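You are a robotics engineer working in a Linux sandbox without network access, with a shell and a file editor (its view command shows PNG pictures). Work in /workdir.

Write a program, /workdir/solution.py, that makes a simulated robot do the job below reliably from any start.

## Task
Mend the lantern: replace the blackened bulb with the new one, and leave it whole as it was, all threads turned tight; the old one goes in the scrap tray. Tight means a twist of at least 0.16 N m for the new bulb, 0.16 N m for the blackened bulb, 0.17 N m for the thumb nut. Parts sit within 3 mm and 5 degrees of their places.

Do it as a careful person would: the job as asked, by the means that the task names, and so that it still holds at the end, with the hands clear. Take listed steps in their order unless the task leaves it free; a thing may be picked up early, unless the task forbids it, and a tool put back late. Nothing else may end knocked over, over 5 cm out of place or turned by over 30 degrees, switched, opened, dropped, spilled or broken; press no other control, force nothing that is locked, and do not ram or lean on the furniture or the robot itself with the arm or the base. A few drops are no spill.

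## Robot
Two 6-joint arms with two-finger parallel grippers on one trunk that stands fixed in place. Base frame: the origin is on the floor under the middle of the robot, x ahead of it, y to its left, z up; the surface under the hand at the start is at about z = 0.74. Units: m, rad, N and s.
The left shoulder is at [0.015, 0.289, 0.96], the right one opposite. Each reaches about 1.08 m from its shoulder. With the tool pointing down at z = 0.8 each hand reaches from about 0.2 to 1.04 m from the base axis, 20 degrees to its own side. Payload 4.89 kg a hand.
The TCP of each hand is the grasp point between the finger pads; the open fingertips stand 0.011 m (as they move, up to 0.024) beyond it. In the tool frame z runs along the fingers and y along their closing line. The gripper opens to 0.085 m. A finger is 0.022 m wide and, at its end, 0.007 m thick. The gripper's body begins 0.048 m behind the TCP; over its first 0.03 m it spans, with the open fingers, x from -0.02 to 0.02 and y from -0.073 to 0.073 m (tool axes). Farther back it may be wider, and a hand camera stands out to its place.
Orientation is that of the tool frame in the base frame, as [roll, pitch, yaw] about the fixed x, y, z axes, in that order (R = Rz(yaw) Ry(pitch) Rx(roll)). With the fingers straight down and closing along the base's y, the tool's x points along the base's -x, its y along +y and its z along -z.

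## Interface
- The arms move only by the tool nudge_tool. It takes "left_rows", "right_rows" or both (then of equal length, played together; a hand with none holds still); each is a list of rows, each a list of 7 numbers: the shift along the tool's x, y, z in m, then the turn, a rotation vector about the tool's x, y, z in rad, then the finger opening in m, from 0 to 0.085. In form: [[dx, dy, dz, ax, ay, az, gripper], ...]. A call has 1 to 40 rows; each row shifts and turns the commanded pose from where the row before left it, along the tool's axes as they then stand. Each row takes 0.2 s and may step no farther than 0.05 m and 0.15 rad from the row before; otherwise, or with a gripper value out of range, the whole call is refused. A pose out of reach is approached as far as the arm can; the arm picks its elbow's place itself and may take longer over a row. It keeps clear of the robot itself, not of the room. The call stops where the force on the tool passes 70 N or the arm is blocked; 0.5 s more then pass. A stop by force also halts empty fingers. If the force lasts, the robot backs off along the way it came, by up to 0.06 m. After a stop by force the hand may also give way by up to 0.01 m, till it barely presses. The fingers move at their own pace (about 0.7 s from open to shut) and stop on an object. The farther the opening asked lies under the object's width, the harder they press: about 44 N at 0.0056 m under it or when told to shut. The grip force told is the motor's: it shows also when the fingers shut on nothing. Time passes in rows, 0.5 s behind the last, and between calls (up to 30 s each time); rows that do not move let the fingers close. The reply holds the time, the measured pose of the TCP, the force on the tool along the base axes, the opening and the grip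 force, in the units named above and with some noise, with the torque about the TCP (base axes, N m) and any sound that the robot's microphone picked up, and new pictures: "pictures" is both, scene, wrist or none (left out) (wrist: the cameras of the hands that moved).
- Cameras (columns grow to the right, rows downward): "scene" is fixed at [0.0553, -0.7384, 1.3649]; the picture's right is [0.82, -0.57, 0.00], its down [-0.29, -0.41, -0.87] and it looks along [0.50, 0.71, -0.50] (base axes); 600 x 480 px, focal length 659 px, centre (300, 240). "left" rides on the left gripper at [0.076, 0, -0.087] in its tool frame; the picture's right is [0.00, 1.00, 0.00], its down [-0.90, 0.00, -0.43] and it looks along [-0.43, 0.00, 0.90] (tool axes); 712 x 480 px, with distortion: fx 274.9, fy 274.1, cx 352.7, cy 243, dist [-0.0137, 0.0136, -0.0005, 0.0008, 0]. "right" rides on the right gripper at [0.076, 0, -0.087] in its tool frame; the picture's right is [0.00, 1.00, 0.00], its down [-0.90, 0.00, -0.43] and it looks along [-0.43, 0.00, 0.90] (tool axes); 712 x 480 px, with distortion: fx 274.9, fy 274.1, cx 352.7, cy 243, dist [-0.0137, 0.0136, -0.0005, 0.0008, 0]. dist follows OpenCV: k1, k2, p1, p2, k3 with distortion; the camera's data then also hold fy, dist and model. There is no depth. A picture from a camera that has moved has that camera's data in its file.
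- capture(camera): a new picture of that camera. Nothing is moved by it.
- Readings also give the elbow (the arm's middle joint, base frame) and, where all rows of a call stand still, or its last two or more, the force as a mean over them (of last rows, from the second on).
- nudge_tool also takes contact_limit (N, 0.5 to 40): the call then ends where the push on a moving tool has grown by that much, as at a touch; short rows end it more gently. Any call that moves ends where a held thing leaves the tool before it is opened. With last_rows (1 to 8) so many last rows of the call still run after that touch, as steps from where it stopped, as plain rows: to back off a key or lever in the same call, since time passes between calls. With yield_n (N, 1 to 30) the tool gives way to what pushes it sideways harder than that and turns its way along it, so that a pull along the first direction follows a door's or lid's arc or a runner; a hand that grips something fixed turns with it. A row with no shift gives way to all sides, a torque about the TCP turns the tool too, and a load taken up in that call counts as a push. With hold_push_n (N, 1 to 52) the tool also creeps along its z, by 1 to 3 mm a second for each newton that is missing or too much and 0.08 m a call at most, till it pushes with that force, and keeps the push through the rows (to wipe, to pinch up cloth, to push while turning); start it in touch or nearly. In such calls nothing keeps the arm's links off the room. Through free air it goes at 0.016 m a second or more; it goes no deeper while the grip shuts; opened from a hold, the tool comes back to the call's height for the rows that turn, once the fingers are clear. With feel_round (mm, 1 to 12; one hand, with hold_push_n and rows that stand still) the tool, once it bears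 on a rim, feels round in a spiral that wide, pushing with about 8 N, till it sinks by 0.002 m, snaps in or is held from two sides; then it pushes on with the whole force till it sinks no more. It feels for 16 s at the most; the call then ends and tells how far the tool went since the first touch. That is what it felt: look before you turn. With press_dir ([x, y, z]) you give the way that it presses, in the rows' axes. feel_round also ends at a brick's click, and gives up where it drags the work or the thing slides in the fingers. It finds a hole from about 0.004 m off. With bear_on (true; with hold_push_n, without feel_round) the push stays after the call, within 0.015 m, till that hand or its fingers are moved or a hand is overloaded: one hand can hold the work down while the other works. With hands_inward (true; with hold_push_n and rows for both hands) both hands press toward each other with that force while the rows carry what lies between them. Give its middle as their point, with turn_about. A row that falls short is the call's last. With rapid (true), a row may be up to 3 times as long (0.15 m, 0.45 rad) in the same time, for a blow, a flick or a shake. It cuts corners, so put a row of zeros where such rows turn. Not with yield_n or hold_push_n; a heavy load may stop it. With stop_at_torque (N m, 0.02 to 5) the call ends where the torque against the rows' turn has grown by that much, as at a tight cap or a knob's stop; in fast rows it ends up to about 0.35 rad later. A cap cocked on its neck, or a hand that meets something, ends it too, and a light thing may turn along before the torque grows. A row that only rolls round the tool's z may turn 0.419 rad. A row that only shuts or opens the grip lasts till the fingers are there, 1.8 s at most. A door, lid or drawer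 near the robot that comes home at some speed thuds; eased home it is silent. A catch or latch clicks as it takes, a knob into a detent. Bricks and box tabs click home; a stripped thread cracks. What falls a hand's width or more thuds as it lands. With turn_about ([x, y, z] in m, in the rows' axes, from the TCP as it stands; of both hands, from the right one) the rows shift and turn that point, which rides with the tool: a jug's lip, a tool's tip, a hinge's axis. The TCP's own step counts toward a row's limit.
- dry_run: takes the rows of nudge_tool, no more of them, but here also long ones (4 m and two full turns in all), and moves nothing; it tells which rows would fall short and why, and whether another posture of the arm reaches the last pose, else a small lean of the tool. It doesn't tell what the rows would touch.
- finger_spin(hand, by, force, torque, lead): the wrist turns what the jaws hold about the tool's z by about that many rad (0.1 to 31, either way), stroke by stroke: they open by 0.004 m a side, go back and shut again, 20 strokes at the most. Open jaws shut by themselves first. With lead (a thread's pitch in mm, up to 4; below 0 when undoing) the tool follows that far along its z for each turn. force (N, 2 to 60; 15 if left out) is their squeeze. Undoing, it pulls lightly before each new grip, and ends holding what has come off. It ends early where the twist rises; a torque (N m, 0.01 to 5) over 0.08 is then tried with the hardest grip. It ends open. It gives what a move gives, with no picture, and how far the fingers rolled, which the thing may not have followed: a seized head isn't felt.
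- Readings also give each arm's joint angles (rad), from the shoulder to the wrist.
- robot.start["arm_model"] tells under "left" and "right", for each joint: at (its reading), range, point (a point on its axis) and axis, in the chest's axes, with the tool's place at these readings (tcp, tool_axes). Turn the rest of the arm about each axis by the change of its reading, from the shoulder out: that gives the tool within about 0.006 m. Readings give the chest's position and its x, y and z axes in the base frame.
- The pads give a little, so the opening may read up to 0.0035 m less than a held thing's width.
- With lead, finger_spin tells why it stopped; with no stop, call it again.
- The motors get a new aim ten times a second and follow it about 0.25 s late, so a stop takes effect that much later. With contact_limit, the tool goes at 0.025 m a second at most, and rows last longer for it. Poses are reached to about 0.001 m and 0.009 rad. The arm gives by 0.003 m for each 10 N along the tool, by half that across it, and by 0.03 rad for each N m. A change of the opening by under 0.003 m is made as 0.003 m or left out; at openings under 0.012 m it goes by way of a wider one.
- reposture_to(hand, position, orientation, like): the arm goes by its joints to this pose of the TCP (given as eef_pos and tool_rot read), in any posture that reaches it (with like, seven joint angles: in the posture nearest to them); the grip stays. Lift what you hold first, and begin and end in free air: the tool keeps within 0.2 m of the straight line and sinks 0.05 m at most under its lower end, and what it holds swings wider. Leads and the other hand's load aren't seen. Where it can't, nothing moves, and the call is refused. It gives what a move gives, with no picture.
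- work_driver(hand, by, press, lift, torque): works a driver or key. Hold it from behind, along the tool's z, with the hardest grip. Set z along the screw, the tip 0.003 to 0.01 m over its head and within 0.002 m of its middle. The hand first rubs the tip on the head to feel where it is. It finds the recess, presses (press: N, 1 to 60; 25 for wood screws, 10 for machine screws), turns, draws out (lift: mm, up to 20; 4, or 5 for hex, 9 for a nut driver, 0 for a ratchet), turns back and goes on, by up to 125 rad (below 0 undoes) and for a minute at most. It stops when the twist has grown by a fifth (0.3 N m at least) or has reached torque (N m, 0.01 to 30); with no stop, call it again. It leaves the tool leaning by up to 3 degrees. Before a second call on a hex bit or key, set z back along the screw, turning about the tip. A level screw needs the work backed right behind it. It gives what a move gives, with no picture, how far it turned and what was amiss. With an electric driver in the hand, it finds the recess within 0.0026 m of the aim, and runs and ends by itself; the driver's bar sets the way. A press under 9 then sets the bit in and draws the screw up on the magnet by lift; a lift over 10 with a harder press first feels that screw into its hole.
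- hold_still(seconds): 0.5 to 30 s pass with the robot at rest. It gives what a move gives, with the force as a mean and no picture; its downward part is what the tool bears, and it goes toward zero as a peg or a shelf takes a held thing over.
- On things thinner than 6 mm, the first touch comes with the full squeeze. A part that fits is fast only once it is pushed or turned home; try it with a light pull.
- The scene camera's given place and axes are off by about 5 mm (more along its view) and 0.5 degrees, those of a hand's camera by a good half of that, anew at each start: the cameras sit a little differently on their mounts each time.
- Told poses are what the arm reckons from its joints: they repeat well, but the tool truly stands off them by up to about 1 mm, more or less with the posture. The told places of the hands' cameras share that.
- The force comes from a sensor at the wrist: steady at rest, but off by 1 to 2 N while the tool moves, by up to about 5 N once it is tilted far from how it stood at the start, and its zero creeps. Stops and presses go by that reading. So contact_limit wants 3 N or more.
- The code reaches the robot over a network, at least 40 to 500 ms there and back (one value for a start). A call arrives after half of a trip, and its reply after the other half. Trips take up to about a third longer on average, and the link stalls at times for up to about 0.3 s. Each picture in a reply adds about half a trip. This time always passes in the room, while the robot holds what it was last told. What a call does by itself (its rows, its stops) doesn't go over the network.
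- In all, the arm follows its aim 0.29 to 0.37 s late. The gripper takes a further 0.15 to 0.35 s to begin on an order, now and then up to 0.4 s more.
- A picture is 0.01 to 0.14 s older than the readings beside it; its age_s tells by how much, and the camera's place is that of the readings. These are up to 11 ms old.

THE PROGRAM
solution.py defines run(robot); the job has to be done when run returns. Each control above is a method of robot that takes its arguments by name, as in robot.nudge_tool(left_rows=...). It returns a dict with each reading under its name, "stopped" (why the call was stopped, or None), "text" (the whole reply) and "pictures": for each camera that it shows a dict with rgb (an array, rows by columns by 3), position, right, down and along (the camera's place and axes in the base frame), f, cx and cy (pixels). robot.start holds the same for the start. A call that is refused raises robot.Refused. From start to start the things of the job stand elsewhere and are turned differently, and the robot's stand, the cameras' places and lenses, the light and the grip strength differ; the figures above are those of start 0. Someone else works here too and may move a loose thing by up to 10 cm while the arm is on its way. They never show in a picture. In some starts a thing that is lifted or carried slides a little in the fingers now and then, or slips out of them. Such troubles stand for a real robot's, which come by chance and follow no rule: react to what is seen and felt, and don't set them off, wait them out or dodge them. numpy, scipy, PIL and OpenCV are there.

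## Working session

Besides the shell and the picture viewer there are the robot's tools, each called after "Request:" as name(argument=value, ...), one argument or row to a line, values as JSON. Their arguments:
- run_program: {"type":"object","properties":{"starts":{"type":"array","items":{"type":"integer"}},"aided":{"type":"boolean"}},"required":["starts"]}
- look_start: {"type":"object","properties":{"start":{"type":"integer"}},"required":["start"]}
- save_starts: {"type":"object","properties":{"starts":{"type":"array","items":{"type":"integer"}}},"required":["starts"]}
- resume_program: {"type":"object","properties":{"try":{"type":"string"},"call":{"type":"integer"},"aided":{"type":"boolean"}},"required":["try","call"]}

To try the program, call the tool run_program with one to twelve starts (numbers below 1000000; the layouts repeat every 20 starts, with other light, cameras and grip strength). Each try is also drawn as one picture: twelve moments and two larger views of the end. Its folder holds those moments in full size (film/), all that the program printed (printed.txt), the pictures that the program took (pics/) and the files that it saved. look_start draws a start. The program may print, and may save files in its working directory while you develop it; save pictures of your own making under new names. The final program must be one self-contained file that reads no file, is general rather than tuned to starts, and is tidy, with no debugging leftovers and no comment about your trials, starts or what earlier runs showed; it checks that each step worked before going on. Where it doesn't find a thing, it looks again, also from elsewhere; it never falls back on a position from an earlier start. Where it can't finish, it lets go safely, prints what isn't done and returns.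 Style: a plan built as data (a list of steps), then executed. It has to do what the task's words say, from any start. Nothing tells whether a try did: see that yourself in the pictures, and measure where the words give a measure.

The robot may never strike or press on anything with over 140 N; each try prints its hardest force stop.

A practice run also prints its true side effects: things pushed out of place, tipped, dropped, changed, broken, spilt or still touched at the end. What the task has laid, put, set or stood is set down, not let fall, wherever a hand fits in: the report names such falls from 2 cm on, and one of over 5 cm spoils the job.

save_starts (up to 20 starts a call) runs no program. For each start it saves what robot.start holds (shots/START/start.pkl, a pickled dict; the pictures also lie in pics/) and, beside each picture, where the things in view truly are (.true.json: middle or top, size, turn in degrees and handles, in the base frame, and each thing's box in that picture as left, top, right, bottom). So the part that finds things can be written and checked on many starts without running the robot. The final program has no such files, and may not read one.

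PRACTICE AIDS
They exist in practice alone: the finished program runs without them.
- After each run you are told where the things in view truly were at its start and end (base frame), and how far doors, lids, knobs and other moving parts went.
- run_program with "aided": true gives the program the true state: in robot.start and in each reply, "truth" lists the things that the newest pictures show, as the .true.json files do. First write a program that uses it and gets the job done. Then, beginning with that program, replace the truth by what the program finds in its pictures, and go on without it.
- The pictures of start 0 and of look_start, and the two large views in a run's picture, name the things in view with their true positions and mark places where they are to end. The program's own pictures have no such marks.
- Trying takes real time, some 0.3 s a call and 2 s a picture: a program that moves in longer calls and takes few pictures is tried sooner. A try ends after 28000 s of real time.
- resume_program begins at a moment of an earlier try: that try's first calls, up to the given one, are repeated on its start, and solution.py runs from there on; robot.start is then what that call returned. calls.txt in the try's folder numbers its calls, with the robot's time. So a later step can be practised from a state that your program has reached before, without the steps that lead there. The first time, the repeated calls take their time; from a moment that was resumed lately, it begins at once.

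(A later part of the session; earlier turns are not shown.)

```bash
cd /workdir
cat > dev/short.sh <<'EOF'
#!/bin/bash
sed -E 's/stopped in row ([0-9]+) \((left|right) hand\): /STOP\1 /; s/, /,/g' | cut -c1-${1:-210}
EOF
chmod +x dev/short.sh
grep -A60 "bulb shut" runs/007_start8/log.txt | awk '{print $6,$12,$13,$16,$17,$18}' | tr -d '[](),' | paste - - | head -24; echo; grep -n -A200 "nut off" runs/007_start12/log.txt | grep -v -E "^[0-9]+-(undo|pull|first)" | head -48 | dev/short.sh 190
```

```text
0.829 0.02 -0.01   	yaw=-2.114 -0.31 w=0.0448 0.09 0.807 -88.0
yaw=-2.07 -0.31 w=0.0448 0.09 0.807 -86.0	yaw=-2.032 -0.31 w=0.0448 0.09 0.807 -84.0
yaw=-1.991 -0.26 w=0.0448 0.09 0.807 -81.0	yaw=-1.948 -0.23 w=0.0448 0.09 0.807 -79.0
yaw=-1.907 -0.2 w=0.0448 0.09 0.807 -77.0	yaw=-1.866 -0.16 w=0.0448 0.09 0.807 -74.0
yaw=-1.826 -0.18 w=0.0448 0.09 0.807 -72.0	yaw=-1.786 -0.13 w=0.0448 0.09 0.807 -70.0
yaw=-1.738 -0.14 w=0.0448 0.09 0.807 -67.0	yaw=-1.775 0.11 w=0.0448 0.09 0.807 -69.0
yaw=-1.815 0.13 w=0.0448 0.09 0.807 -71.0	yaw=-1.854 0.17 w=0.0448 0.09 0.807 -74.0
yaw=-1.89 0.2 w=0.0448 0.09 0.807 -76.0	yaw=-1.93 0.23 w=0.0448 0.09 0.807 -78.0
yaw=-1.971 0.24 w=0.0448 0.09 0.807 -80.0	yaw=-2.012 0.29 w=0.0448 0.09 0.807 -83.0
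yaw=-2.049 0.29 w=0.0448 0.09 0.807 -85.0	yaw=-2.088 0.29 w=0.0448 0.09 0.807 -87.0
yaw=-2.131 0.32 w=0.0448 0.09 0.807 -89.0	yaw=-2.149 0.95 w=0.0448 0.09 0.807 -90.0
yaw=-2.199 0.83 w=0.0444 0.09 0.807 -90.0	yaw=-2.241 0.72 w=0.0444 0.09 0.807 -90.0
yaw=-2.285 0.47 w=0.0441 0.09 0.807 -90.0	yaw=-2.323 0.52 w=0.0437 0.09 0.807 -90.0
yaw=-2.353 0.73 w=0.043 0.09 0.807 -90.0	yaw=-2.389 1.07 w=0.0437 0.09 0.807 -90.0
yaw=-2.422 1.3 w=0.0441 0.09 0.807 -90.0	yaw=-2.459 1.19 w=0.0441 0.09 0.807 -90.0
yaw=-2.506 1.23 w=0.0444 0.09 0.807 -90.0	yaw=-2.543 1.16 w=0.0444 0.09 0.807 -90.0
yaw=-2.582 1.09 w=0.0448 0.09 0.807 -90.0	yaw=-2.625 1.03 w=0.0448 0.09 0.807 -90.0
yaw=-2.67 0.91 w=0.0448 0.09 0.807 -90.0	yaw=-2.709 0.85 w=0.0444 0.09 0.807 -90.0
yaw=-2.758 0.74 w=0.0444 0.09 0.807 -90.0	yaw=-2.806 0.48 w=0.0441 0.09 0.807 -90.0
yaw=-2.845 0.5 w=0.0437 0.09 0.807 -90.0	yaw=-2.875 0.73 w=0.043 0.09 0.807 -90.0
yaw=-2.906 1.05 w=0.0437 0.09 0.807 -90.0	yaw=-2.939 1.28 w=0.0437 0.09 0.807 -90.0
yaw=-2.983 1.25 w=0.0441 0.09 0.807 -90.0	yaw=-3.021 1.21 w=0.0444 0.09 0.807 -90.0
yaw=-3.063 1.16 w=0.0444 0.09 0.807 -90.0	yaw=-3.103 1.09 w=0.0448 0.09 0.807 -90.0
yaw=3.14 1.01 w=0.0448 0.09 0.807 -90.0	

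19:nut off t=144 [0.6636,0.0521,0.8342] yaw=1.577 F=[-0.9,-0.2,-0.3] M=[0.02,-0.14,-0.03] w=0.0234 g=44.2  ([0.664,0.052,0.81],-17.0,0) ([0.663,-0.072,0.782],-90.0,0)
20-nut up t=146 [0.6633,0.0516,0.9297] yaw=1.577 F=[-0.3,-0.8,-0.2] M=[0.13,-0.03,-0.03] w=0.0234 g=43.7  ([0.663,0.051,0.906],-17.0,0) ([0.663,-0.072,0.782],-90.0,0)
21-nut down t=152 [0.6227,0.205,0.7707] yaw=3.142 F=[-0.3,-0.1,0.8] M=[0.04,-0.09,-0.01] w=0.0234 g=43.0 STOP1 the force on the tool changed by as muc ([0.623,0.205,0.747],72.0,0) ([0.663,-0
22-nut parked t=155 [0.6231,0.2052,0.8301] yaw=3.142 F=[-0.1,-0.9,0.8] M=[0.14,-0.02,-0.01] w=0.0448 g=0.0  ([0.623,0.205,0.747],72.0,0) ([0.663,-0.072,0.782],-90.0,0)
41:nut off t=293 [0.6628,-0.072,0.8323] yaw=-1.522 F=[-0.2,-0.2,0.0] M=[0.05,-0.02,-0.04] w=0.0 g=34.0 STOP5 the held thing left the tool; the comma ([0.623,0.205,0.747],72.0,0) ([0.663,-0.0
42-nut up t=295 [0.6629,-0.0722,0.9302] yaw=-1.52 F=[-0.6,-1.0,-0.6] M=[0.16,-0.09,-0.03] w=0.0 g=34.5  ([0.623,0.205,0.747],72.0,0) ([0.663,-0.072,0.788],0.0,0)
43-nut down t=302 [0.6833,0.2052,0.7632] yaw=3.138 F=[-0.4,-0.1,1.2] M=[-0.02,-0.02,0.0] w=0.0 g=34.2 STOP2 the force on the tool changed by as muc ([0.623,0.205,0.747],72.0,0) ([0.663,-0.07
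44-nut parked t=305 [0.6834,0.2052,0.8303] yaw=3.138 F=[-0.6,0.5,0.1] M=[-0.07,-0.1,-0.02] w=0.0455 g=0.1  ([0.623,0.205,0.747],72.0,0) ([0.663,-0.072,0.788],0.0,0)
45-top no nuts t=309 [0.7233,-0.0107,0.9595] yaw=3.138 F=[-0.6,0.7,0.1] M=[-0.08,-0.1,-0.01] w=0.0504 g=0.0 
46-knob t=312 [0.6631,-0.0101,0.8907] yaw=-3.136 F=[0.0,-0.8,0.7] M=[0.1,0.02,-0.01] w=0.0504 g=0.1 
47-knob grip t=315 [0.6631,-0.0102,0.8909] yaw=-3.136 F=[0.1,-1.3,0.4] M=[0.05,0.02,-0.01] w=0.022 g=44.0  ([0.663,-0.009,0.824],-90.0,0)
48-cage lift t=316 [0.6624,-0.0114,0.8981] yaw=-3.136 F=[-0.7,-1.8,-2.4] M=[-0.3,0.04,-0.04] w=0.022 g=43.8 STOP1 the force on the tool changed by as muc ([0.663,-0.01,0.831],-90.0,1)
49-cage up t=321 [0.6635,-0.0077,0.9899] yaw=-3.137 F=[0.4,0.2,-2.9] M=[0.01,0.07,-0.03] w=0.022 g=43.6  ([0.664,-0.007,0.923],-90.0,1)
50-time: 322.8
51-left_eef_pos: [0.42,0.4992,1.1003]
52-left_tool_rot: [3.141,0.0,-3.14]
53-left_force: [0.8,0.0,0.1]
54-left_mean force: [0.8,0.33,-0.14]
55-left_moment: [-0.01,0.12,-0.01]
56-left_grip_width: 0.0851
57-left_grasp_force: 0.0
58-left_joint angles: [-0.588,-0.356,0.0,1.967,1.611,1.571,-0.588]
59-left_elbow: [-0.0588,0.332,1.3579]
60-right_eef_pos: [0.6635,-0.0077,0.9898]
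61-right_tool_rot: [-3.14,0.0,-3.137]
62-right_force: [0.4,0.4,-2.7]
63-right_mean force: [0.3,0.38,-2.87]
64-right_moment: [-0.02,0.07,-0.03]
65-right_grip_width: 0.022
66-right_grasp_force: 43.6
67-right_joint angles: [0.415,0.586,0.0,1.196,1.782,1.573,0.41]
68-right_elbow: [0.272,-0.319,1.3141]
69-right joints allow a turn about the tool's z of: [2.618,-3.316]
70-chest position: [-0.0,0.0,0.96]
71-chest axes: [[1.0,0.0,-0.0001],[0.0,1.0,0.0],[0.0001,0.0,1.0]]
72-cage carried t=326 [0.6628,0.1303,0.9895] yaw=-1.573 F=[0.2,-0.9,-2.6] M=[0.12,0.06,-0.02] w=0.022 g=43.8  ([0.662,0.131,0.922],0.0,1)
73-cage low t=328 [0.6636,0.13,0.8747] yaw=-1.573 F=[0.3,-0.9,-2.5] M=[0.11,0.07,-0.02] w=0.022 g=43.8  ([0.663,0.13,0.808],0.0,1)
74-cage down t=329 [0.6629,0.1299,0.8616] yaw=-1.573 F=[0.4,-0.1,-1.1] M=[0.03,0.06,-0.03] w=0.022 g=44.0 STOP1 the force on the tool changed by as muc ([0.663,0.13,0.794],0.0,0)
75-cage parked t=333 [0.6632,0.1295,0.9499] yaw=-1.573 F=[0.0,-0.9,0.2] M=[0.13,0.01,-0.04] w=0.05 g=0.1  ([0.663,0.13,0.794],0.0,0)
76-top no cage t=336 [0.7233,-0.01,0.9592] yaw=3.142 F=[-0.4,-0.1,-0.1] M=[0.03,-0.05,-0.01] w=0.0851 g=0.0 
77-old bulb t=338 [0.6632,-0.0099,0.9003] yaw=3.142 F=[0.2,0.2,0.0] M=[-0.02,0.03,-0.03] w=0.0851 g=0.1 
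92-old out t=392 [0.6635,-0.0098,0.879] yaw=-3.135 F=[0.4,-0.5,-0.7] M=[0.06,0.08,-0.01] w=0.0444 g=43.4  ([0.664,-0.009,0.858],84.0,0)
93-over tray t=396 [0.627,-0.1803,0.9198] yaw=-3.133 F=[0.7,-0.5,-0.3] M=[0.08,0.12,-0.01] w=0.0444 g=43.0  ([0.627,-0.18,0.899],84.0,0)
94-in tray t=399 [0.6275,-0.18,0.802] yaw=-3.133 F=[0.5,0.0,1.5] M=[0.05,0.03,-0.01] w=0.0444 g=44.5 STOP1 the force on the tool changed by as muc ([0.628,-0.18,0.781],84.0,0)
95-let go t=401 [0.6274,-0.18,0.802] yaw=-3.133 F=[0.1,-0.1,0.7] M=[0.03,0.03,-0.02] w=0.0609 g=0.1  ([0.628,-0.18,0.781],84.0,0)
96-tray left t=402 [0.6284,-0.18,0.9196] yaw=-3.133 F=[-0.2,-0.3,0.0] M=[0.07,-0.03,-0.03] w=0.0609 g=0.1  ([0.628,-0.18,0.781],84.0,0)
97-socket t=404 [0.7238,-0.0096,0.9291] yaw=3.141 F=[0.7,-0.4,0.2] M=[0.05,0.11,-0.02] w=0.0851 g=0.1 
98-socket near t=406 [0.6628,-0.0106,0.8609] yaw=3.141 F=[0.7,-0.6,0.0] M=[0.1,0.11,-0.03] w=0.0851 g=0.1 
```

```bash
cd /workdir; f=runs/007_start12/log.txt; s(){ sed -E 's/stopped in row ([0-9]+) \((left|right) hand\): /STOP\1 /; s/the force on the tool changed.*as far a/force/; s/, /,/g; s/ yaw=/ /; s/\(\[0.623,0.205,0.747\],[0-9.]*,0\)//; s/\[0\.66[0-9]*,-?0\.0[0-9]*,/[/g' | cut -c1-$1; }; sed -n '35,40p;78,91p' $f | s 150;  sed -n '99,$p' $f | grep -v -E "^(on [0-9] |on 1[0-9] |regrip)" | s 170 | head -64
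```

```text
undo 25 t=260 [0.8092] -0.972 F=[0.6,-0.2,0.8] M=[0.06,0.09,-0.04] w=0.0248 g=43.9   ([0.787],-173.0,0)
pull 25 t=262 [0.8092] -0.972 F=[0.9,0.3,-4.9] M=[0.01,0.06,-0.03] w=0.0245 g=43.3   ([0.787],-173.0,0)
undo 29 t=276 [0.8103] -0.974 F=[-0.2,0.1,0.6] M=[-0.05,0.02,-0.04] w=0.0248 g=43.8   ([0.787],103.0,0)
pull 29 t=277 [0.8104] -0.974 F=[0.3,0.5,-5.1] M=[-0.05,-0.04,-0.02] w=0.0248 g=43.6   ([0.788],103.0,0)
undo 33 t=291 [0.8112] -0.976 F=[-0.4,-0.4,0.1] M=[0.05,-0.08,-0.01] w=0.0234 g=43.9   ([0.788],17.0,0)
pull 33 t=292 [0.8141] -0.969 F=[-1.0,-0.7,-0.5] M=[0.12,-0.13,-0.01] w=0.0234 g=44.3   ([0.791],17.0,0)
first t=347 [0.8306] -1.943 F=[-4.0,-3.0,1.3] M=[0.26,0.07,-0.06] w=0.0444 g=43.2  ([0.809],47.0,0)
pull 1 t=348 [0.8306] -1.943 F=[-2.9,-1.9,-2.8] M=[0.24,0.07,-0.05] w=0.0444 g=44.2  ([0.809],48.0,0)
undo 2 t=354 [0.8317] -1.946 F=[-2.8,-1.3,0.9] M=[0.16,0.07,-0.06] w=0.0448 g=43.2  ([0.81],-175.0,0)
pull 2 t=355 [0.8317] -1.944 F=[-3.3,-1.5,-3.8] M=[0.28,0.07,-0.05] w=0.0448 g=43.2  ([0.81],-175.0,0)
undo 3 t=361 [0.8326] -1.944 F=[-1.6,2.1,-0.2] M=[0.32,-0.13,-0.09] w=0.0437 g=43.2  ([0.811],-38.0,0)
pull 3 t=362 [0.8326] -1.944 F=[-0.4,3.2,-4.1] M=[0.25,-0.17,-0.07] w=0.0437 g=43.2  ([0.811],-38.0,0)
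undo 4 t=368 [0.8334] -1.939 F=[-0.2,-0.4,1.0] M=[0.28,0.19,-0.07] w=0.0448 g=43.6  ([0.813],100.0,0)
pull 4 t=369 [0.8334] -1.939 F=[-3.1,1.9,-3.5] M=[0.14,0.0,-0.02] w=0.0448 g=43.7  ([0.813],100.0,0)
undo 5 t=375 [0.8351] -1.944 F=[-3.8,-2.2,1.7] M=[0.08,0.03,-0.05] w=0.0441 g=43.3  ([0.814],-123.0,0)
pull 5 t=376 [0.8351] -1.944 F=[-2.5,-1.4,-3.1] M=[0.08,0.01,-0.01] w=0.0441 g=43.3  ([0.814],-123.0,0)
undo 6 t=382 [0.8363] -1.943 F=[-3.4,-1.8,1.3] M=[0.24,0.1,-0.03] w=0.0444 g=43.4  ([0.815],15.0,0)
pull 6 t=383 [0.8363] -1.943 F=[-2.2,-1.6,-2.6] M=[0.2,0.1,-0.03] w=0.0444 g=43.4  ([0.815],15.0,0)
undo 7 t=388 [0.8371] -1.944 F=[-1.3,1.9,0.0] M=[0.13,0.15,-0.02] w=0.0444 g=43.4  ([0.816],152.0,0)
pull 7 t=390 [0.8392] -1.946 F=[-0.3,0.0,-0.2] M=[0.05,-0.03,-0.01] w=0.0444 g=43.1  ([0.818],152.0,1)
new over t=425 [0.8697] -1.948 F=[0.4,-0.4,0.0] M=[0.06,0.07,-0.02] w=0.0444 g=43.2  ([0.848],-14.0,0)
new touch t=428 [0.8378] -1.948 F=[-1.1,0.4,2.7] M=[-0.02,0.02,-0.03] w=0.0444 g=43.6 STOP2 the force on the tool changed by as muc ([0.816],-14.0,0)
press t=429 [0.8378] -1.948 F=[-1.0,3.0,3.1] M=[0.01,0.08,-0.03] w=0.0444 g=43.7  ([0.816],-14.0,0)
in 0 t=434 [0.8365] 1.943 F=[-2.7,-5.7,3.2] M=[-0.17,0.09,-0.01] w=0.0444 g=43.6  ([0.815],-151.0,0)
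in 1 t=445 [0.8344] 1.939 F=[-3.4,-5.1,4.3] M=[0.07,-0.02,0.02] w=0.0441 g=43.3  ([0.813],71.0,0)
in 2 t=454 [0.8326] 1.935 F=[-3.1,-5.3,2.2] M=[0.12,-0.02,0.01] w=0.0448 g=43.8  ([0.812],-67.0,0)
in 3 t=463 [0.8307] 1.943 F=[-3.4,-4.9,0.7] M=[0.02,-0.01,0.0] w=0.043 g=43.6  ([0.811],155.0,0)
in 4 t=474 [0.8296] 1.942 F=[-0.9,-4.3,3.0] M=[0.01,0.03,0.01] w=0.0444 g=43.8  ([0.809],18.0,0)
in 5 t=483 [0.8278] 1.942 F=[-4.3,-7.5,6.2] M=[0.08,0.13,-0.01] w=0.0441 g=43.8  ([0.808],-120.0,0)
in 6 t=491 [0.827] -2.928 F=[0.6,-0.3,0.3] M=[0.03,0.08,-0.2] w=0.0441 g=43.7 STOP8 the torque grew by the amount asked; th ([0.807],-177.0,0)
curve t=492 [0.827] -2.928 F=[0.7,-0.1,0.0] M=[-0.04,0.11,0.14] w=0.0441 g=43.7  ([0.807],-177.0,0)
curve t=493 [0.827] -2.95 F=[0.0,0.2,0.4] M=[-0.07,0.01,0.16] w=0.0441 g=43.8  ([0.807],-179.0,0)
curve t=494 [0.827] -2.971 F=[0.3,-0.4,-0.1] M=[0.02,0.06,0.17] w=0.0441 g=43.5  ([0.807],-180.0,0)
curve t=495 [0.827] -2.992 F=[0.3,-1.0,0.3] M=[0.1,0.08,0.19] w=0.0441 g=43.3  ([0.807],179.0,0)
curve t=496 [0.827] -3.011 F=[0.4,-0.3,-0.1] M=[0.01,0.09,0.19] w=0.0441 g=44.4  ([0.807],178.0,0)
curve t=496 [0.8269] -3.03 F=[0.8,0.0,-1.1] M=[-0.03,0.12,0.2] w=0.0441 g=44.0  ([0.807],177.0,0)
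curve t=498 [0.8269] -3.049 F=[0.7,-0.5,-0.1] M=[0.03,0.12,0.21] w=0.0441 g=43.9  ([0.807],176.0,0)
curve t=498 [0.8269] -3.067 F=[0.4,-0.3,-0.2] M=[0.02,0.08,0.24] w=0.0441 g=43.0  ([0.807],175.0,0)
curve t=499 [0.8269] -3.087 F=[0.5,-1.1,0.2] M=[0.11,0.11,0.26] w=0.0441 g=43.6  ([0.807],173.0,0)
new in t=502 [0.95] -3.141 F=[1.3,-0.8,-0.3] M=[0.14,0.2,-0.03] w=0.0703 g=0.1  ([0.807],174.0,0)
cage over t=518 [0.9902] 3.14 F=[-0.4,-0.6,-2.6] M=[0.1,-0.03,-0.02] w=0.022 g=43.4  ([0.92],-92.0,1)
cage near t=522 [0.9197] -3.141 F=[0.2,0.3,-3.2] M=[-0.03,0.05,-0.01] w=0.022 g=43.8  ([0.85],-92.0,1)
cage on t=523 [0.9151] -3.141 F=[0.1,-0.1,-2.1] M=[-0.09,-0.1,0.01] w=0.022 g=43.9 STOP1 the force on the tool changed by as muc ([0.845],-92.0,1)
cage left t=526 [0.9497] -3.141 F=[0.1,-0.1,-0.3] M=[0.04,0.02,-0.02] w=0.05 g=0.0  ([0.839],-92.0,7)
nut seen t=530 [0.6237,0.2056,0.8297] 3.141 F=[-0.2,-1.0,0.6] M=[0.14,-0.02,-0.01] w=0.0399 g=0.0   ([0.79],-4.0,6)
nut held t=539 [0.6234,0.2051,0.9307] 3.142 F=[0.4,-1.2,0.1] M=[0.17,0.07,-0.03] w=0.0234 g=44.0  ([0.623,0.205,0.91],72.0,0) ([0.79],-4.0,6)
nut over t=544 [0.8252] 2.171 F=[0.4,0.1,2.9] M=[0.14,0.12,-0.01] w=0.0234 g=43.9  ([0.805],17.0,0) ([0.79],-3.0,6)
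nut touch t=545 [0.8252] 2.171 F=[0.7,-0.8,1.9] M=[0.1,0.09,0.0] w=0.0234 g=43.9 STOP1 the force on the tool changed by as muc ([0.805],17.0,0) ([0.79],-3.0,6)
press t=546 [0.8252] 2.171 F=[0.3,-1.0,3.0] M=[0.13,0.07,0.0] w=0.0234 g=44.3  ([0.805],17.0,0) ([0.79],-3.0,6)
on 20 t=641 [0.8183] 0.971 F=[0.5,-0.5,0.1] M=[0.09,0.09,-0.03] w=0.0 g=35.4  ([0.788],91.0,0) ([0.788],-4.0,0)
on 21 t=646 [0.818] 1.452 F=[0.6,-0.7,2.6] M=[0.05,0.1,0.0] w=0.0 g=34.7 STOP2 the held thing left the tool; the comma ([0.788],71.0,0) ([0.788],-4.0,0)
curve t=647 [0.818] 1.433 F=[0.2,-0.6,0.5] M=[0.1,0.08,-0.01] w=0.0 g=34.9 STOP1 the held thing left the tool; the comma ([0.788],71.0,0) ([0.788],-4.0,0)
curve t=648 [0.818] 1.415 F=[-0.1,0.3,-0.7] M=[-0.02,0.01,-0.03] w=0.0 g=33.9  ([0.788],71.0,0) ([0.788],-4.0,0)
curve t=649 [0.818] 1.393 F=[0.4,-0.3,-0.1] M=[0.06,0.09,-0.04] w=0.0 g=34.3  ([0.788],71.0,0) ([0.788],-4.0,0)
curve t=650 [0.818] 1.374 F=[0.3,-0.8,0.1] M=[0.12,0.08,-0.02] w=0.0 g=35.0  ([0.788],71.0,0) ([0.788],-4.0,0)
curve t=651 [0.818] 1.356 F=[0.0,-0.6,-0.2] M=[0.11,0.04,-0.02] w=0.0 g=35.4  ([0.788],71.0,0) ([0.788],-4.0,0)
curve t=652 [0.818] 1.33 F=[0.4,0.5,-0.3] M=[-0.06,0.1,-0.03] w=0.0 g=35.4  ([0.788],71.0,0) ([0.788],-4.0,0)
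curve t=652 [0.818] 1.312 F=[0.1,-0.2,0.1] M=[0.04,0.05,-0.03] w=0.0 g=35.3  ([0.788],71.0,0) ([0.788],-4.0,0)
curve t=653 [0.818] 1.295 F=[0.7,0.5,0.5] M=[-0.07,0.14,-0.02] w=0.0 g=35.6  ([0.788],71.0,0) ([0.788],-4.0,0)
curve t=654 [0.818] 1.272 F=[-0.1,-0.1,0.1] M=[0.02,0.02,-0.02] w=0.0 g=35.5  ([0.788],71.0,0) ([0.788],-4.0,0)
curve t=655 [0.818] 1.253 F=[0.2,0.1,0.2] M=[-0.01,0.06,-0.05] w=0.0 g=35.0  ([0.788],71.0,0) ([0.788],-4.0,0)
curve t=656 [0.818] 1.236 F=[0.1,-0.6,0.3] M=[0.09,0.04,-0.04] w=0.0 g=35.5  ([0.788],71.0,0) ([0.788],-4.0,0)
curve t=657 [0.818] 1.209 F=[0.2,-0.2,0.5] M=[0.02,0.06,-0.02] w=0.0 g=34.9  ([0.788],71.0,0) ([0.788],-4.0,0)
nut on t=661 [0.9501] 1.571 F=[-0.4,0.1,0.0] M=[0.0,-0.02,-0.03] w=0.0399 g=0.1  ([0.788],71.0,0) ([0.788],-4.0,0)
nut seen t=666 [0.6829,0.2056,0.8302] -3.14 F=[-0.3,-0.4,-0.1] M=[0.06,-0.01,-0.01] w=0.0399 g=0.1  ([0.788],71.0,0) ([0.788],-4.0,0)
nut held t=675 [0.9297] -3.129 F=[0.4,-0.7,0.3] M=[0.11,0.08,-0.03] w=0.0 g=35.1  ([0.788],74.0,0) ([0.788],-4.0,0)
nut over t=683 [0.8248] -0.972 F=[-0.3,-0.4,0.4] M=[0.04,-0.01,-0.02] w=0.0 g=34.8  ([0.788],74.0,0) ([0.788],-4.0,0)
nut touch t=684 [0.8181] -0.972 F=[-0.5,-0.8,1.1] M=[0.14,0.05,0.0] w=0.0 g=35.6 STOP1 the force on the tool changed by as muc ([0.788],74.0,0) ([0.788],-4.0,0)
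press t=685 [0.8181] -0.972 F=[-0.1,-0.8,2.4] M=[0.11,0.11,-0.02] w=0.0 g=35.7  ([0.788],74.0,0) ([0.788],-4.0,0)
curve t=692 [0.8179] -1.702 F=[0.1,-0.5,0.4] M=[0.06,0.04,-0.01] w=0.0 g=34.8  ([0.788],74.0,0) ([0.788],-81.0,0)
curve t=693 [0.8179] -1.721 F=[0.2,-0.4,0.1] M=[0.06,0.07,-0.01] w=0.0 g=35.1  ([0.788],74.0,0) ([0.788],-81.0,0)
curve t=694 [0.818] -1.738 F=[-0.4,-0.1,0.2] M=[0.03,-0.01,-0.03] w=0.0 g=35.6  ([0.788],74.0,0) ([0.788],-81.0,0)
curve t=695 [0.818] -1.761 F=[0.2,0.1,-0.2] M=[-0.01,0.06,-0.03] w=0.0 g=35.1  ([0.788],74.0,0) ([0.788],-81.0,0)
curve t=696 [0.818] -1.78 F=[0.7,0.3,-0.1] M=[-0.03,0.13,-0.03] w=0.0 g=35.2  ([0.788],74.0,0) ([0.788],-81.0,0)
curve t=697 [0.818] -1.798 F=[0.0,0.0,-0.3] M=[0.01,0.02,-0.03] w=0.0 g=35.8  ([0.788],74.0,0) ([0.788],-81.0,0)
curve t=698 [0.818] -1.824 F=[-0.1,-0.5,0.3] M=[0.05,0.01,-0.03] w=0.0 g=35.3  ([0.788],74.0,0) ([0.788],-81.0,0)
curve t=699 [0.8181] -1.843 F=[-0.5,-0.5,0.2] M=[0.08,-0.07,-0.04] w=0.0 g=34.9  ([0.788],74.0,0) ([0.788],-81.0,0)
curve t=700 [0.8181] -1.86 F=[-0.1,-0.6,0.3] M=[0.1,0.0,-0.01] w=0.0 g=34.8  ([0.788],74.0,0) ([0.788],-81.0,0)
curve t=701 [0.8181] -1.878 F=[-0.2,-0.8,0.4] M=[0.12,-0.01,-0.03] w=0.0 g=34.9  ([0.788],74.0,0) ([0.788],-81.0,0)
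curve t=702 [0.8181] -1.904 F=[0.6,-0.3,0.4] M=[0.06,0.11,-0.03] w=0.0 g=35.1  ([0.788],74.0,0) ([0.788],-81.0,0)
curve t=702 [0.8181] -1.922 F=[-0.2,-0.6,-0.3] M=[0.09,-0.01,-0.04] w=0.0 g=35.2  ([0.788],74.0,0) ([0.788],-81.0,0)
nut on t=706 [0.9497] -1.569 F=[-0.6,-0.5,-0.7] M=[0.07,-0.06,-0.04] w=0.0399 g=0.0  ([0.788],74.0,0) ([0.788],-81.0,0)
```

```bash
cd /workdir && ls -la . dev runs && cat dev/lib0.py dev/lib1.py dev/e5.py
```

```text
.:
total 44
drwxr-xr-x  7 agent agent  4096 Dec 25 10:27 .
drwxr-xr-x 22 root  root   4096 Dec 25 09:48 ..
drwxr-xr-x  2 agent agent  4096 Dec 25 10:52 dev
drwxr-xr-x  2 agent agent  4096 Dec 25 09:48 pics
drwxr-xr-x 23 agent agent  4096 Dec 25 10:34 runs
drwxr-xr-x 22 agent agent  4096 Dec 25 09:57 shots
-rw-r--r--  1 agent agent 10134 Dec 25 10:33 solution.py
drwxr-xr-x  3 agent agent  4096 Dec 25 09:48 start0

dev:
total 29512
drwxr-xr-x 2 agent agent    4096 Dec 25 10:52 .
drwxr-xr-x 7 agent agent    4096 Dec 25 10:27 ..
-rw-r--r-- 1 agent agent    1195 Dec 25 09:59 e1.py
-rw-r--r-- 1 agent agent    1232 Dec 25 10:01 e2.py
-rw-r--r-- 1 agent agent    1281 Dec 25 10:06 e3.py
-rw-r--r-- 1 agent agent    2150 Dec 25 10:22 e4.py
-rw-r--r-- 1 agent agent    6032 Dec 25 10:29 e5.py
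-rw-r--r-- 1 agent agent    1976 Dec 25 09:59 lib0.py
-rw-r--r-- 1 agent agent    2126 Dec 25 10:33 lib1.py
-rw-r--r-- 1 agent agent 4186039 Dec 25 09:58 m_left0.png
-rw-r--r-- 1 agent agent 4595576 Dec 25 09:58 m_left1.png
-rw-r--r-- 1 agent agent 4475269 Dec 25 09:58 m_right0.png
-rw-r--r-- 1 agent agent 4586504 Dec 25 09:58 m_right1.png
-rw-r--r-- 1 agent agent 4324208 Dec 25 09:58 m_scene0.png
-rw-r--r-- 1 agent agent 4189701 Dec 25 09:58 m_scene1.png
-rw-r--r-- 1 agent agent     593 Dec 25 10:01 mont.py
-rwxr-xr-x 1 agent agent     110 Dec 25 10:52 short.sh
-rw-r--r-- 1 agent agent 3807067 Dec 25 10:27 v.png

runs:
total 92
drwxr-xr-x 23 agent agent 4096 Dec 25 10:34 .
drwxr-xr-x  7 agent agent 4096 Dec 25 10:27 ..
drwxr-xr-x  4 agent agent 4096 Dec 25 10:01 002_start0
drwxr-xr-x  4 agent agent 4096 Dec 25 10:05 003_start0
drwxr-xr-x  4 agent agent 4096 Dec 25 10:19 004_start0
drwxr-xr-x  4 agent agent 4096 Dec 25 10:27 005_start1
drwxr-xr-x  4 agent agent 4096 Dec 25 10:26 005_start12
drwxr-xr-x  4 agent agent 4096 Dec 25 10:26 005_start14
drwxr-xr-x  4 agent agent 4096 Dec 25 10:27 005_start15
drwxr-xr-x  4 agent agent 4096 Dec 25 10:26 005_start17
drwxr-xr-x  4 agent agent 4096 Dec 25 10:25 005_start18
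drwxr-xr-x  4 agent agent 4096 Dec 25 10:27 005_start2
drwxr-xr-x  4 agent agent 4096 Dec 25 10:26 005_start3
drwxr-xr-x  4 agent agent 4096 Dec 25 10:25 005_start4
drwxr-xr-x  4 agent agent 4096 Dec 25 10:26 005_start5
drwxr-xr-x  4 agent agent 4096 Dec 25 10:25 005_start7
drwxr-xr-x  4 agent agent 4096 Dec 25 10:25 005_start8
drwxr-xr-x  4 agent agent 4096 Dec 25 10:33 006_start0
drwxr-xr-x  4 agent agent 4096 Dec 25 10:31 006_start12
drwxr-xr-x  4 agent agent 4096 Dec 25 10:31 006_start19
drwxr-xr-x  4 agent agent 4096 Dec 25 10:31 006_start8
drwxr-xr-x  4 agent agent 4096 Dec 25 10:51 007_start12
drwxr-xr-x  4 agent agent 4096 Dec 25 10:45 007_start8
import numpy as np, math, pickle
from scipy.spatial.transform import Rotation as Rot
DOWN = np.array([[-1.,0,0],[0,1,0],[0,0,-1]])
def down(yaw=0., pitch=0.):
    return Rot.from_euler('z',yaw).as_matrix() @ Rot.from_euler('y',pitch).as_matrix() @ DOWN
class Arm:
    def __init__(s, robot, side):
        s.robot=robot; s.side=side; s.r=robot.start; s.grip=0.085
    @property
    def p(s): return np.array(s.r[s.side+'_eef_pos'])
    @property
    def R(s): return Rot.from_euler('xyz',s.r[s.side+'_tool_rot']).as_matrix()
    def show(s,tag=''):
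        r=s.r;k=s.side
        print(f"{tag} t={r['time']:.1f} p={r[k+'_eef_pos']} rot={r[k+'_tool_rot']} F={r[k+'_force']} M={r[k+'_moment']} w={r[k+'_grip_width']} gf={r[k+'_grasp_force']} stop={r['stopped']}")
    def rows(s,p,R,grip,step=0.04,turn=0.14):
        p0,R0=s.p,s.R
        rv=Rot.from_matrix(R0.T@R).as_rotvec()
        n=max(1,math.ceil(np.linalg.norm(p-p0)/step),math.ceil(np.linalg.norm(rv)/turn))
        out=[];Rk=R0
        for i in range(n):
            out.append([*(Rk.T@(p-p0)/n),*(rv/n),grip]); Rk=Rk@Rot.from_rotvec(rv/n).as_matrix()
        return [[float(v) for v in r] for r in out]
    def nudge(s,rows,pictures=None,**kw):
        for i in range(0,len(rows),40):
            a={s.side+'_rows':rows[i:i+40]}
            if pictures and i+40>=len(rows): a['pictures']=pictures
            else: a['pictures']='none'
            s.r=s.robot.nudge_tool(**a,**kw)
            if s.r['stopped']: break
        return s.r
    def go(s,p=None,R=None,grip=None,step=0.04,turn=0.14,settle=1,**kw):
        p=s.p if p is None else np.array(p,float); R=s.R if R is None else R
        if grip is not None: s.grip=grip
        rows=s.rows(p,R,s.grip,step,turn)+[[0,0,0,0,0,0,s.grip]]*settle
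        return s.nudge(rows,**kw)
    def setgrip(s,g,**kw):
        s.grip=g
        return s.nudge([[0,0,0,0,0,0,g]],**kw)
def truth(r,name):
    return [t for t in r['truth'] if t['name']==name and 'centre' in t]
LOG=open('log.txt','w'); SHOTS=[]
def P(*a): print(*a,file=LOG,flush=True)
class A2(Arm):
    def v(s,k): return np.array(s.r[s.side+'_'+k])
    def show(s,tag='',*names):
        r=s.r;k=s.side
        snd=[l for l in r['text'].split('\n') if 'sound' in l or 'heard' in l]
        t=[(x['centre'],x['yaw'],x['tilt']) for n in names for x in truth(r,n)]
        P(f"{tag} t={r['time']:.0f} {r[k+'_eef_pos']} yaw={r[k+'_tool_rot'][2]} F={r[k+'_force']} M={r[k+'_moment']} w={r[k+'_grip_width']} g={r[k+'_grasp_force']}",(r['stopped'] or '')[:70],*snd,*t)
    def shot(s,tag,*names):
        SHOTS.append((tag,{k:v for k,v in s.r.items()})); s.show(tag,*names)
        pickle.dump(SHOTS,open('log.pkl','wb'))
    def fine(s,p,R,**kw):
        s.go(p,R,**kw)
        for k in range(2):
            if np.linalg.norm(s.p-p)<0.0004: break
            s.go(p,R)
def row(g,dz=0,az=0): return [0,0,float(dz),0,0,float(az),float(g)]
def stroke_back_and_on(arc,wide,shut,lead,n=3):
    return [row(wide)]+[row(wide,0,-arc/n)]*n+[row(wide),row(shut)]+[row(shut,lead*arc/n/6.283,arc/n)]*n+[row(shut)]
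def undo(a,c,z,yaw,arc,wide,shut,lead,name,per,n):
    a.go([*c,z+0.04],down(yaw-arc/2),grip=wide); a.fine(np.array([*c,z]),down(yaw-arc/2),contact_limit=6)
    a.nudge([row(shut)]+[row(shut,-lead*arc/n/6.283,-arc/n)]*n+[row(shut)]); a.show('first',name)
    k=1
    while k<60:
        a.nudge([row(shut,-0.0025),row(shut)]); a.show(f'pull {k}',name)
        if a.v('force')[2]>-2: break
        rows=stroke_back_and_on(-arc,wide,shut,lead,n)*per
        rows[n+1]=row(wide,0.0025)
        a.nudge(rows); k+=per; a.show(f'undo {k}',name)
    a.grip=shut
    return k
def setup(robot):
    L=np.array(truth(robot.start,'caged glass')[0]['centre']); L[2]=0
    side='left' if L[1]>0.015 else 'right'
    other='right' if side=='left' else 'left'
    sg=1 if side=='left' else -1
    a=A2(robot,side); b=A2(robot,other)
    b.go([0.42,-sg*0.5,1.1]); a.r=b.r
    return a,L
def curve(a,shut,step,n,name,lead=0):
    for k in range(n):
        a.nudge([row(shut,lead*step/6.283,step)]); a.show('curve',name)
        if a.r['stopped']: break
def run(robot):
    a,L=setup(robot)
    key=(round(L[0],2),round(L[1],2))
    if key==(0.56,-0.06):   # torque curve of a nut
        N=L+[0,0.062,0]; y0=-np.pi/2
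        a.go(N+[0,0,0.95],down(y0+0.3),grip=0.034); a.go(N+[0,0,0.84]); a.fine(N+[0,0,0.802],down(y0+0.3),contact_limit=5); a.show('open')
        a.setgrip(0.0); a.show('shut')
        curve(a,0,-0.03,8,'thumb nut')
        curve(a,0,0.03,36,'thumb nut')
        return
    T=np.array(truth(a.r,'scrap tray')[0]['centre']) if truth(a.r,'scrap tray') else None
    park={1:L+[-0.04,0.215,0],-1:L+[0.02,0.215,0]}
    CP=L+[0.0,0.14,0]
    for sg in (1,-1):
        N=L+[0,sg*0.062,0]; y0=-sg*np.pi/2
        a.go(a.p*[1,1,0]+[0,0,0.95]); a.go(N+[0,0,0.95],down(y0-0.6),grip=0.034)
        k=undo(a,N[:2],0.802,y0,1.2,0.033,0.0,0.001,'thumb nut',4,3)
        a.go(a.p+[0,0,0.02],down(y0),pictures='wrist'); a.shot('nut off','thumb nut')
        a.go(N+[0,0,0.93],pictures='wrist'); a.shot('nut up','thumb nut')
        a.go(park[sg]+[0,0,0.93],down(0)); a.go(park[sg]+[0,0,0.78])
        a.go(park[sg]+[0,0,0.755],contact_limit=4,pictures='wrist'); a.shot('nut down','thumb nut')
        a.setgrip(0.045); a.go(park[sg]+[0,0,0.83],pictures='wrist'); a.shot('nut parked','thumb nut')
    a.go(a.p*[1,1,0]+[0,0,0.95]); a.go(L+[0.06,0,0.96],down(0),grip=0.05,pictures='wrist'); a.shot('top no nuts')
    a.go(L+[0,0,0.93]); a.fine(L+[0,0,0.891],down(0),contact_limit=5,pictures='wrist'); a.show('knob')
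    a.setgrip(0,pictures='wrist'); a.shot('knob grip','caged glass')
    a.go(L+[0,0,0.92],contact_limit=15,pictures='wrist'); a.shot('cage lift','caged glass')
    a.go(L+[0,0,0.99],contact_limit=15,pictures='both'); a.shot('cage up','caged glass')
    a.nudge([row(0)]*5); P(a.r['text'])
    a.go(CP+[0,0,0.99],down(np.pi/2),pictures='wrist'); a.shot('cage carried','caged glass')
    a.go(CP+[0,0,0.875],pictures='wrist'); a.shot('cage low','caged glass')
    a.go(CP+[0,0,0.85],contact_limit=5,pictures='wrist'); a.shot('cage down','caged glass')
    a.setgrip(0.05); a.go(CP+[0,0,0.95],pictures='wrist'); a.shot('cage parked','caged glass')
    a.go(L+[0.06,0,0.96],down(0),grip=0.085,pictures='both'); a.shot('top no cage')
    a.go(L+[0,0,0.9],down(0),pictures='wrist'); a.shot('old bulb')
    if key==(0.66,0.09):
        a.go(L+[0,0,0.87],down(1.0),grip=0.06); a.fine(L+[0,0,0.829],down(1.0),contact_limit=5); a.setgrip(0); a.show('bulb shut')
        curve(a,0,-0.04,10,'blackened bulb',0.0036)
        curve(a,0,0.04,36,'blackened bulb',0.0036)
        return
    k=undo(a,L[:2],0.829,0,2.4,0.058,0.0,0.003,'blackened bulb',1,6)
    a.go(a.p+[0,0,0.04],down(0),pictures='wrist'); a.shot('old out','blackened bulb')
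    a.go(L+[0,0,0.92])
    T=np.array(truth(a.r,'scrap tray')[0]['centre']); T[2]=0
    a.go(T+[0,0,0.92],pictures='wrist'); a.shot('over tray','blackened bulb')
    a.go(T+[0,0,0.82]); a.go(T+[0,0,0.79],contact_limit=4,pictures='both'); a.shot('in tray','blackened bulb')
    a.setgrip(0.06); a.show('let go','blackened bulb'); a.go(T+[0,0,0.92],pictures='both'); a.shot('tray left','blackened bulb')
    a.go(L+[0.06,0,0.93],down(0),grip=0.085,pictures='wrist'); a.shot('socket')
    a.go(L+[0.0,0,0.86],down(0),pictures='wrist'); a.shot('socket near')
    a.go(L+[0.0,0,0.93],down(0))
    B=np.array(truth(a.r,'new bulb')[0]['centre']); B[2]=0
    a.go(B+[0,0,0.93],grip=0.07); a.go(B+[0,0,0.84]); a.fine(B+[0,0,0.803],down(0),contact_limit=5); a.setgrip(0)
    a.go(B+[0,0,0.89]); a.go(L+[0,0,0.89],down(1.2)); a.fine(L+[0,0,0.87],down(1.2),pictures='wrist'); a.shot('new over','new bulb')
    a.go(L+[0,0,0.82],contact_limit=4,pictures='wrist'); a.shot('new touch','new bulb')
    a.nudge([row(0,0.001)]); a.show('press','new bulb')
    for k in range(8):
        r=a.nudge([row(0,0.003*0.15/6.283,0.15)]*16,stop_at_torque=0.12); a.show(f'in {k}','new bulb')
        if r['stopped']: break
        a.nudge([row(0.058)]+[row(0.058,0,-0.4)]*6+[row(0.058),row(0)]); a.show('regrip','new bulb')
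    for k in range(12):
        if a.v('moment')[2]>0.25: break
        curve(a,0,0.02,1,'new bulb')
    a.setgrip(0.07); a.go(L+[0,0,0.95],down(0),pictures='wrist'); a.shot('new in','new bulb')
    C=truth(a.r,'caged glass')[0]; CP=np.array(C['centre']); CP[2]=0
    a.go(CP+[0,0,0.95],down(np.pi/2),grip=0.05); a.go(CP+[0,0,0.89]); a.fine(CP+[0,0,0.861],down(np.pi/2),contact_limit=5); a.setgrip(0)
    a.go(CP+[0,0,0.99]); a.fine(L+[0,0,0.99],down(0),pictures='wrist'); a.shot('cage over','caged glass')
    a.go(L+[0,0,0.92],contact_limit=4,pictures='wrist'); a.shot('cage near','caged glass')
    a.go(L+[0,0,0.885],contact_limit=4,pictures='wrist'); a.shot('cage on','caged glass')
    a.setgrip(0.05); a.go(L+[0,0,0.95],pictures='wrist'); a.shot('cage left','caged glass')
    for sg in (1,-1):
        N=L+[0,sg*0.062,0]; y0=-sg*np.pi/2
        a.go(park[sg]+[0,0,0.95],down(0),grip=0.04); a.go(park[sg]+[0,0,0.83],pictures='wrist'); a.shot('nut seen','thumb nut')
        Q=min((np.array(t['centre']) for t in truth(a.r,'thumb nut')),key=lambda q:np.linalg.norm(q[:2]-park[sg][:2])); Q[2]=0
        a.go(Q+[0,0,0.79]); a.fine(Q+[0,0,0.767],down(0),contact_limit=5); a.setgrip(0)
        a.go(Q+[0,0,0.93],pictures='wrist'); a.shot('nut held','thumb nut')
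        a.go(N+[0,0,0.93],down(y0+0.6)); a.fine(N+[0,0,0.825],down(y0+0.6),pictures='wrist'); a.shot('nut over','thumb nut')
        a.go(N+[0,0,0.795],contact_limit=4,pictures='wrist'); a.shot('nut touch','thumb nut')
        a.nudge([row(0,0.001)]); a.show('press','thumb nut')
        for k in range(45):
            r=a.nudge([row(0,0.001*0.15/6.283,0.15)]*8 if k>26 else [row(0,0.001*0.4/6.283,0.4)]*3,stop_at_torque=0.12); a.show(f'on {k}','thumb nut')
            if r['stopped']: break
            a.nudge([row(0.033)]+[row(0.033,0,-0.4)]*3+[row(0.033),row(0)])
        for k in range(12):
            if a.v('moment')[2]>0.25: break
            curve(a,0,0.02,1,'thumb nut')
        a.setgrip(0.04); a.go(N+[0,0,0.95],down(y0),pictures='wrist'); a.shot('nut on','thumb nut')
```

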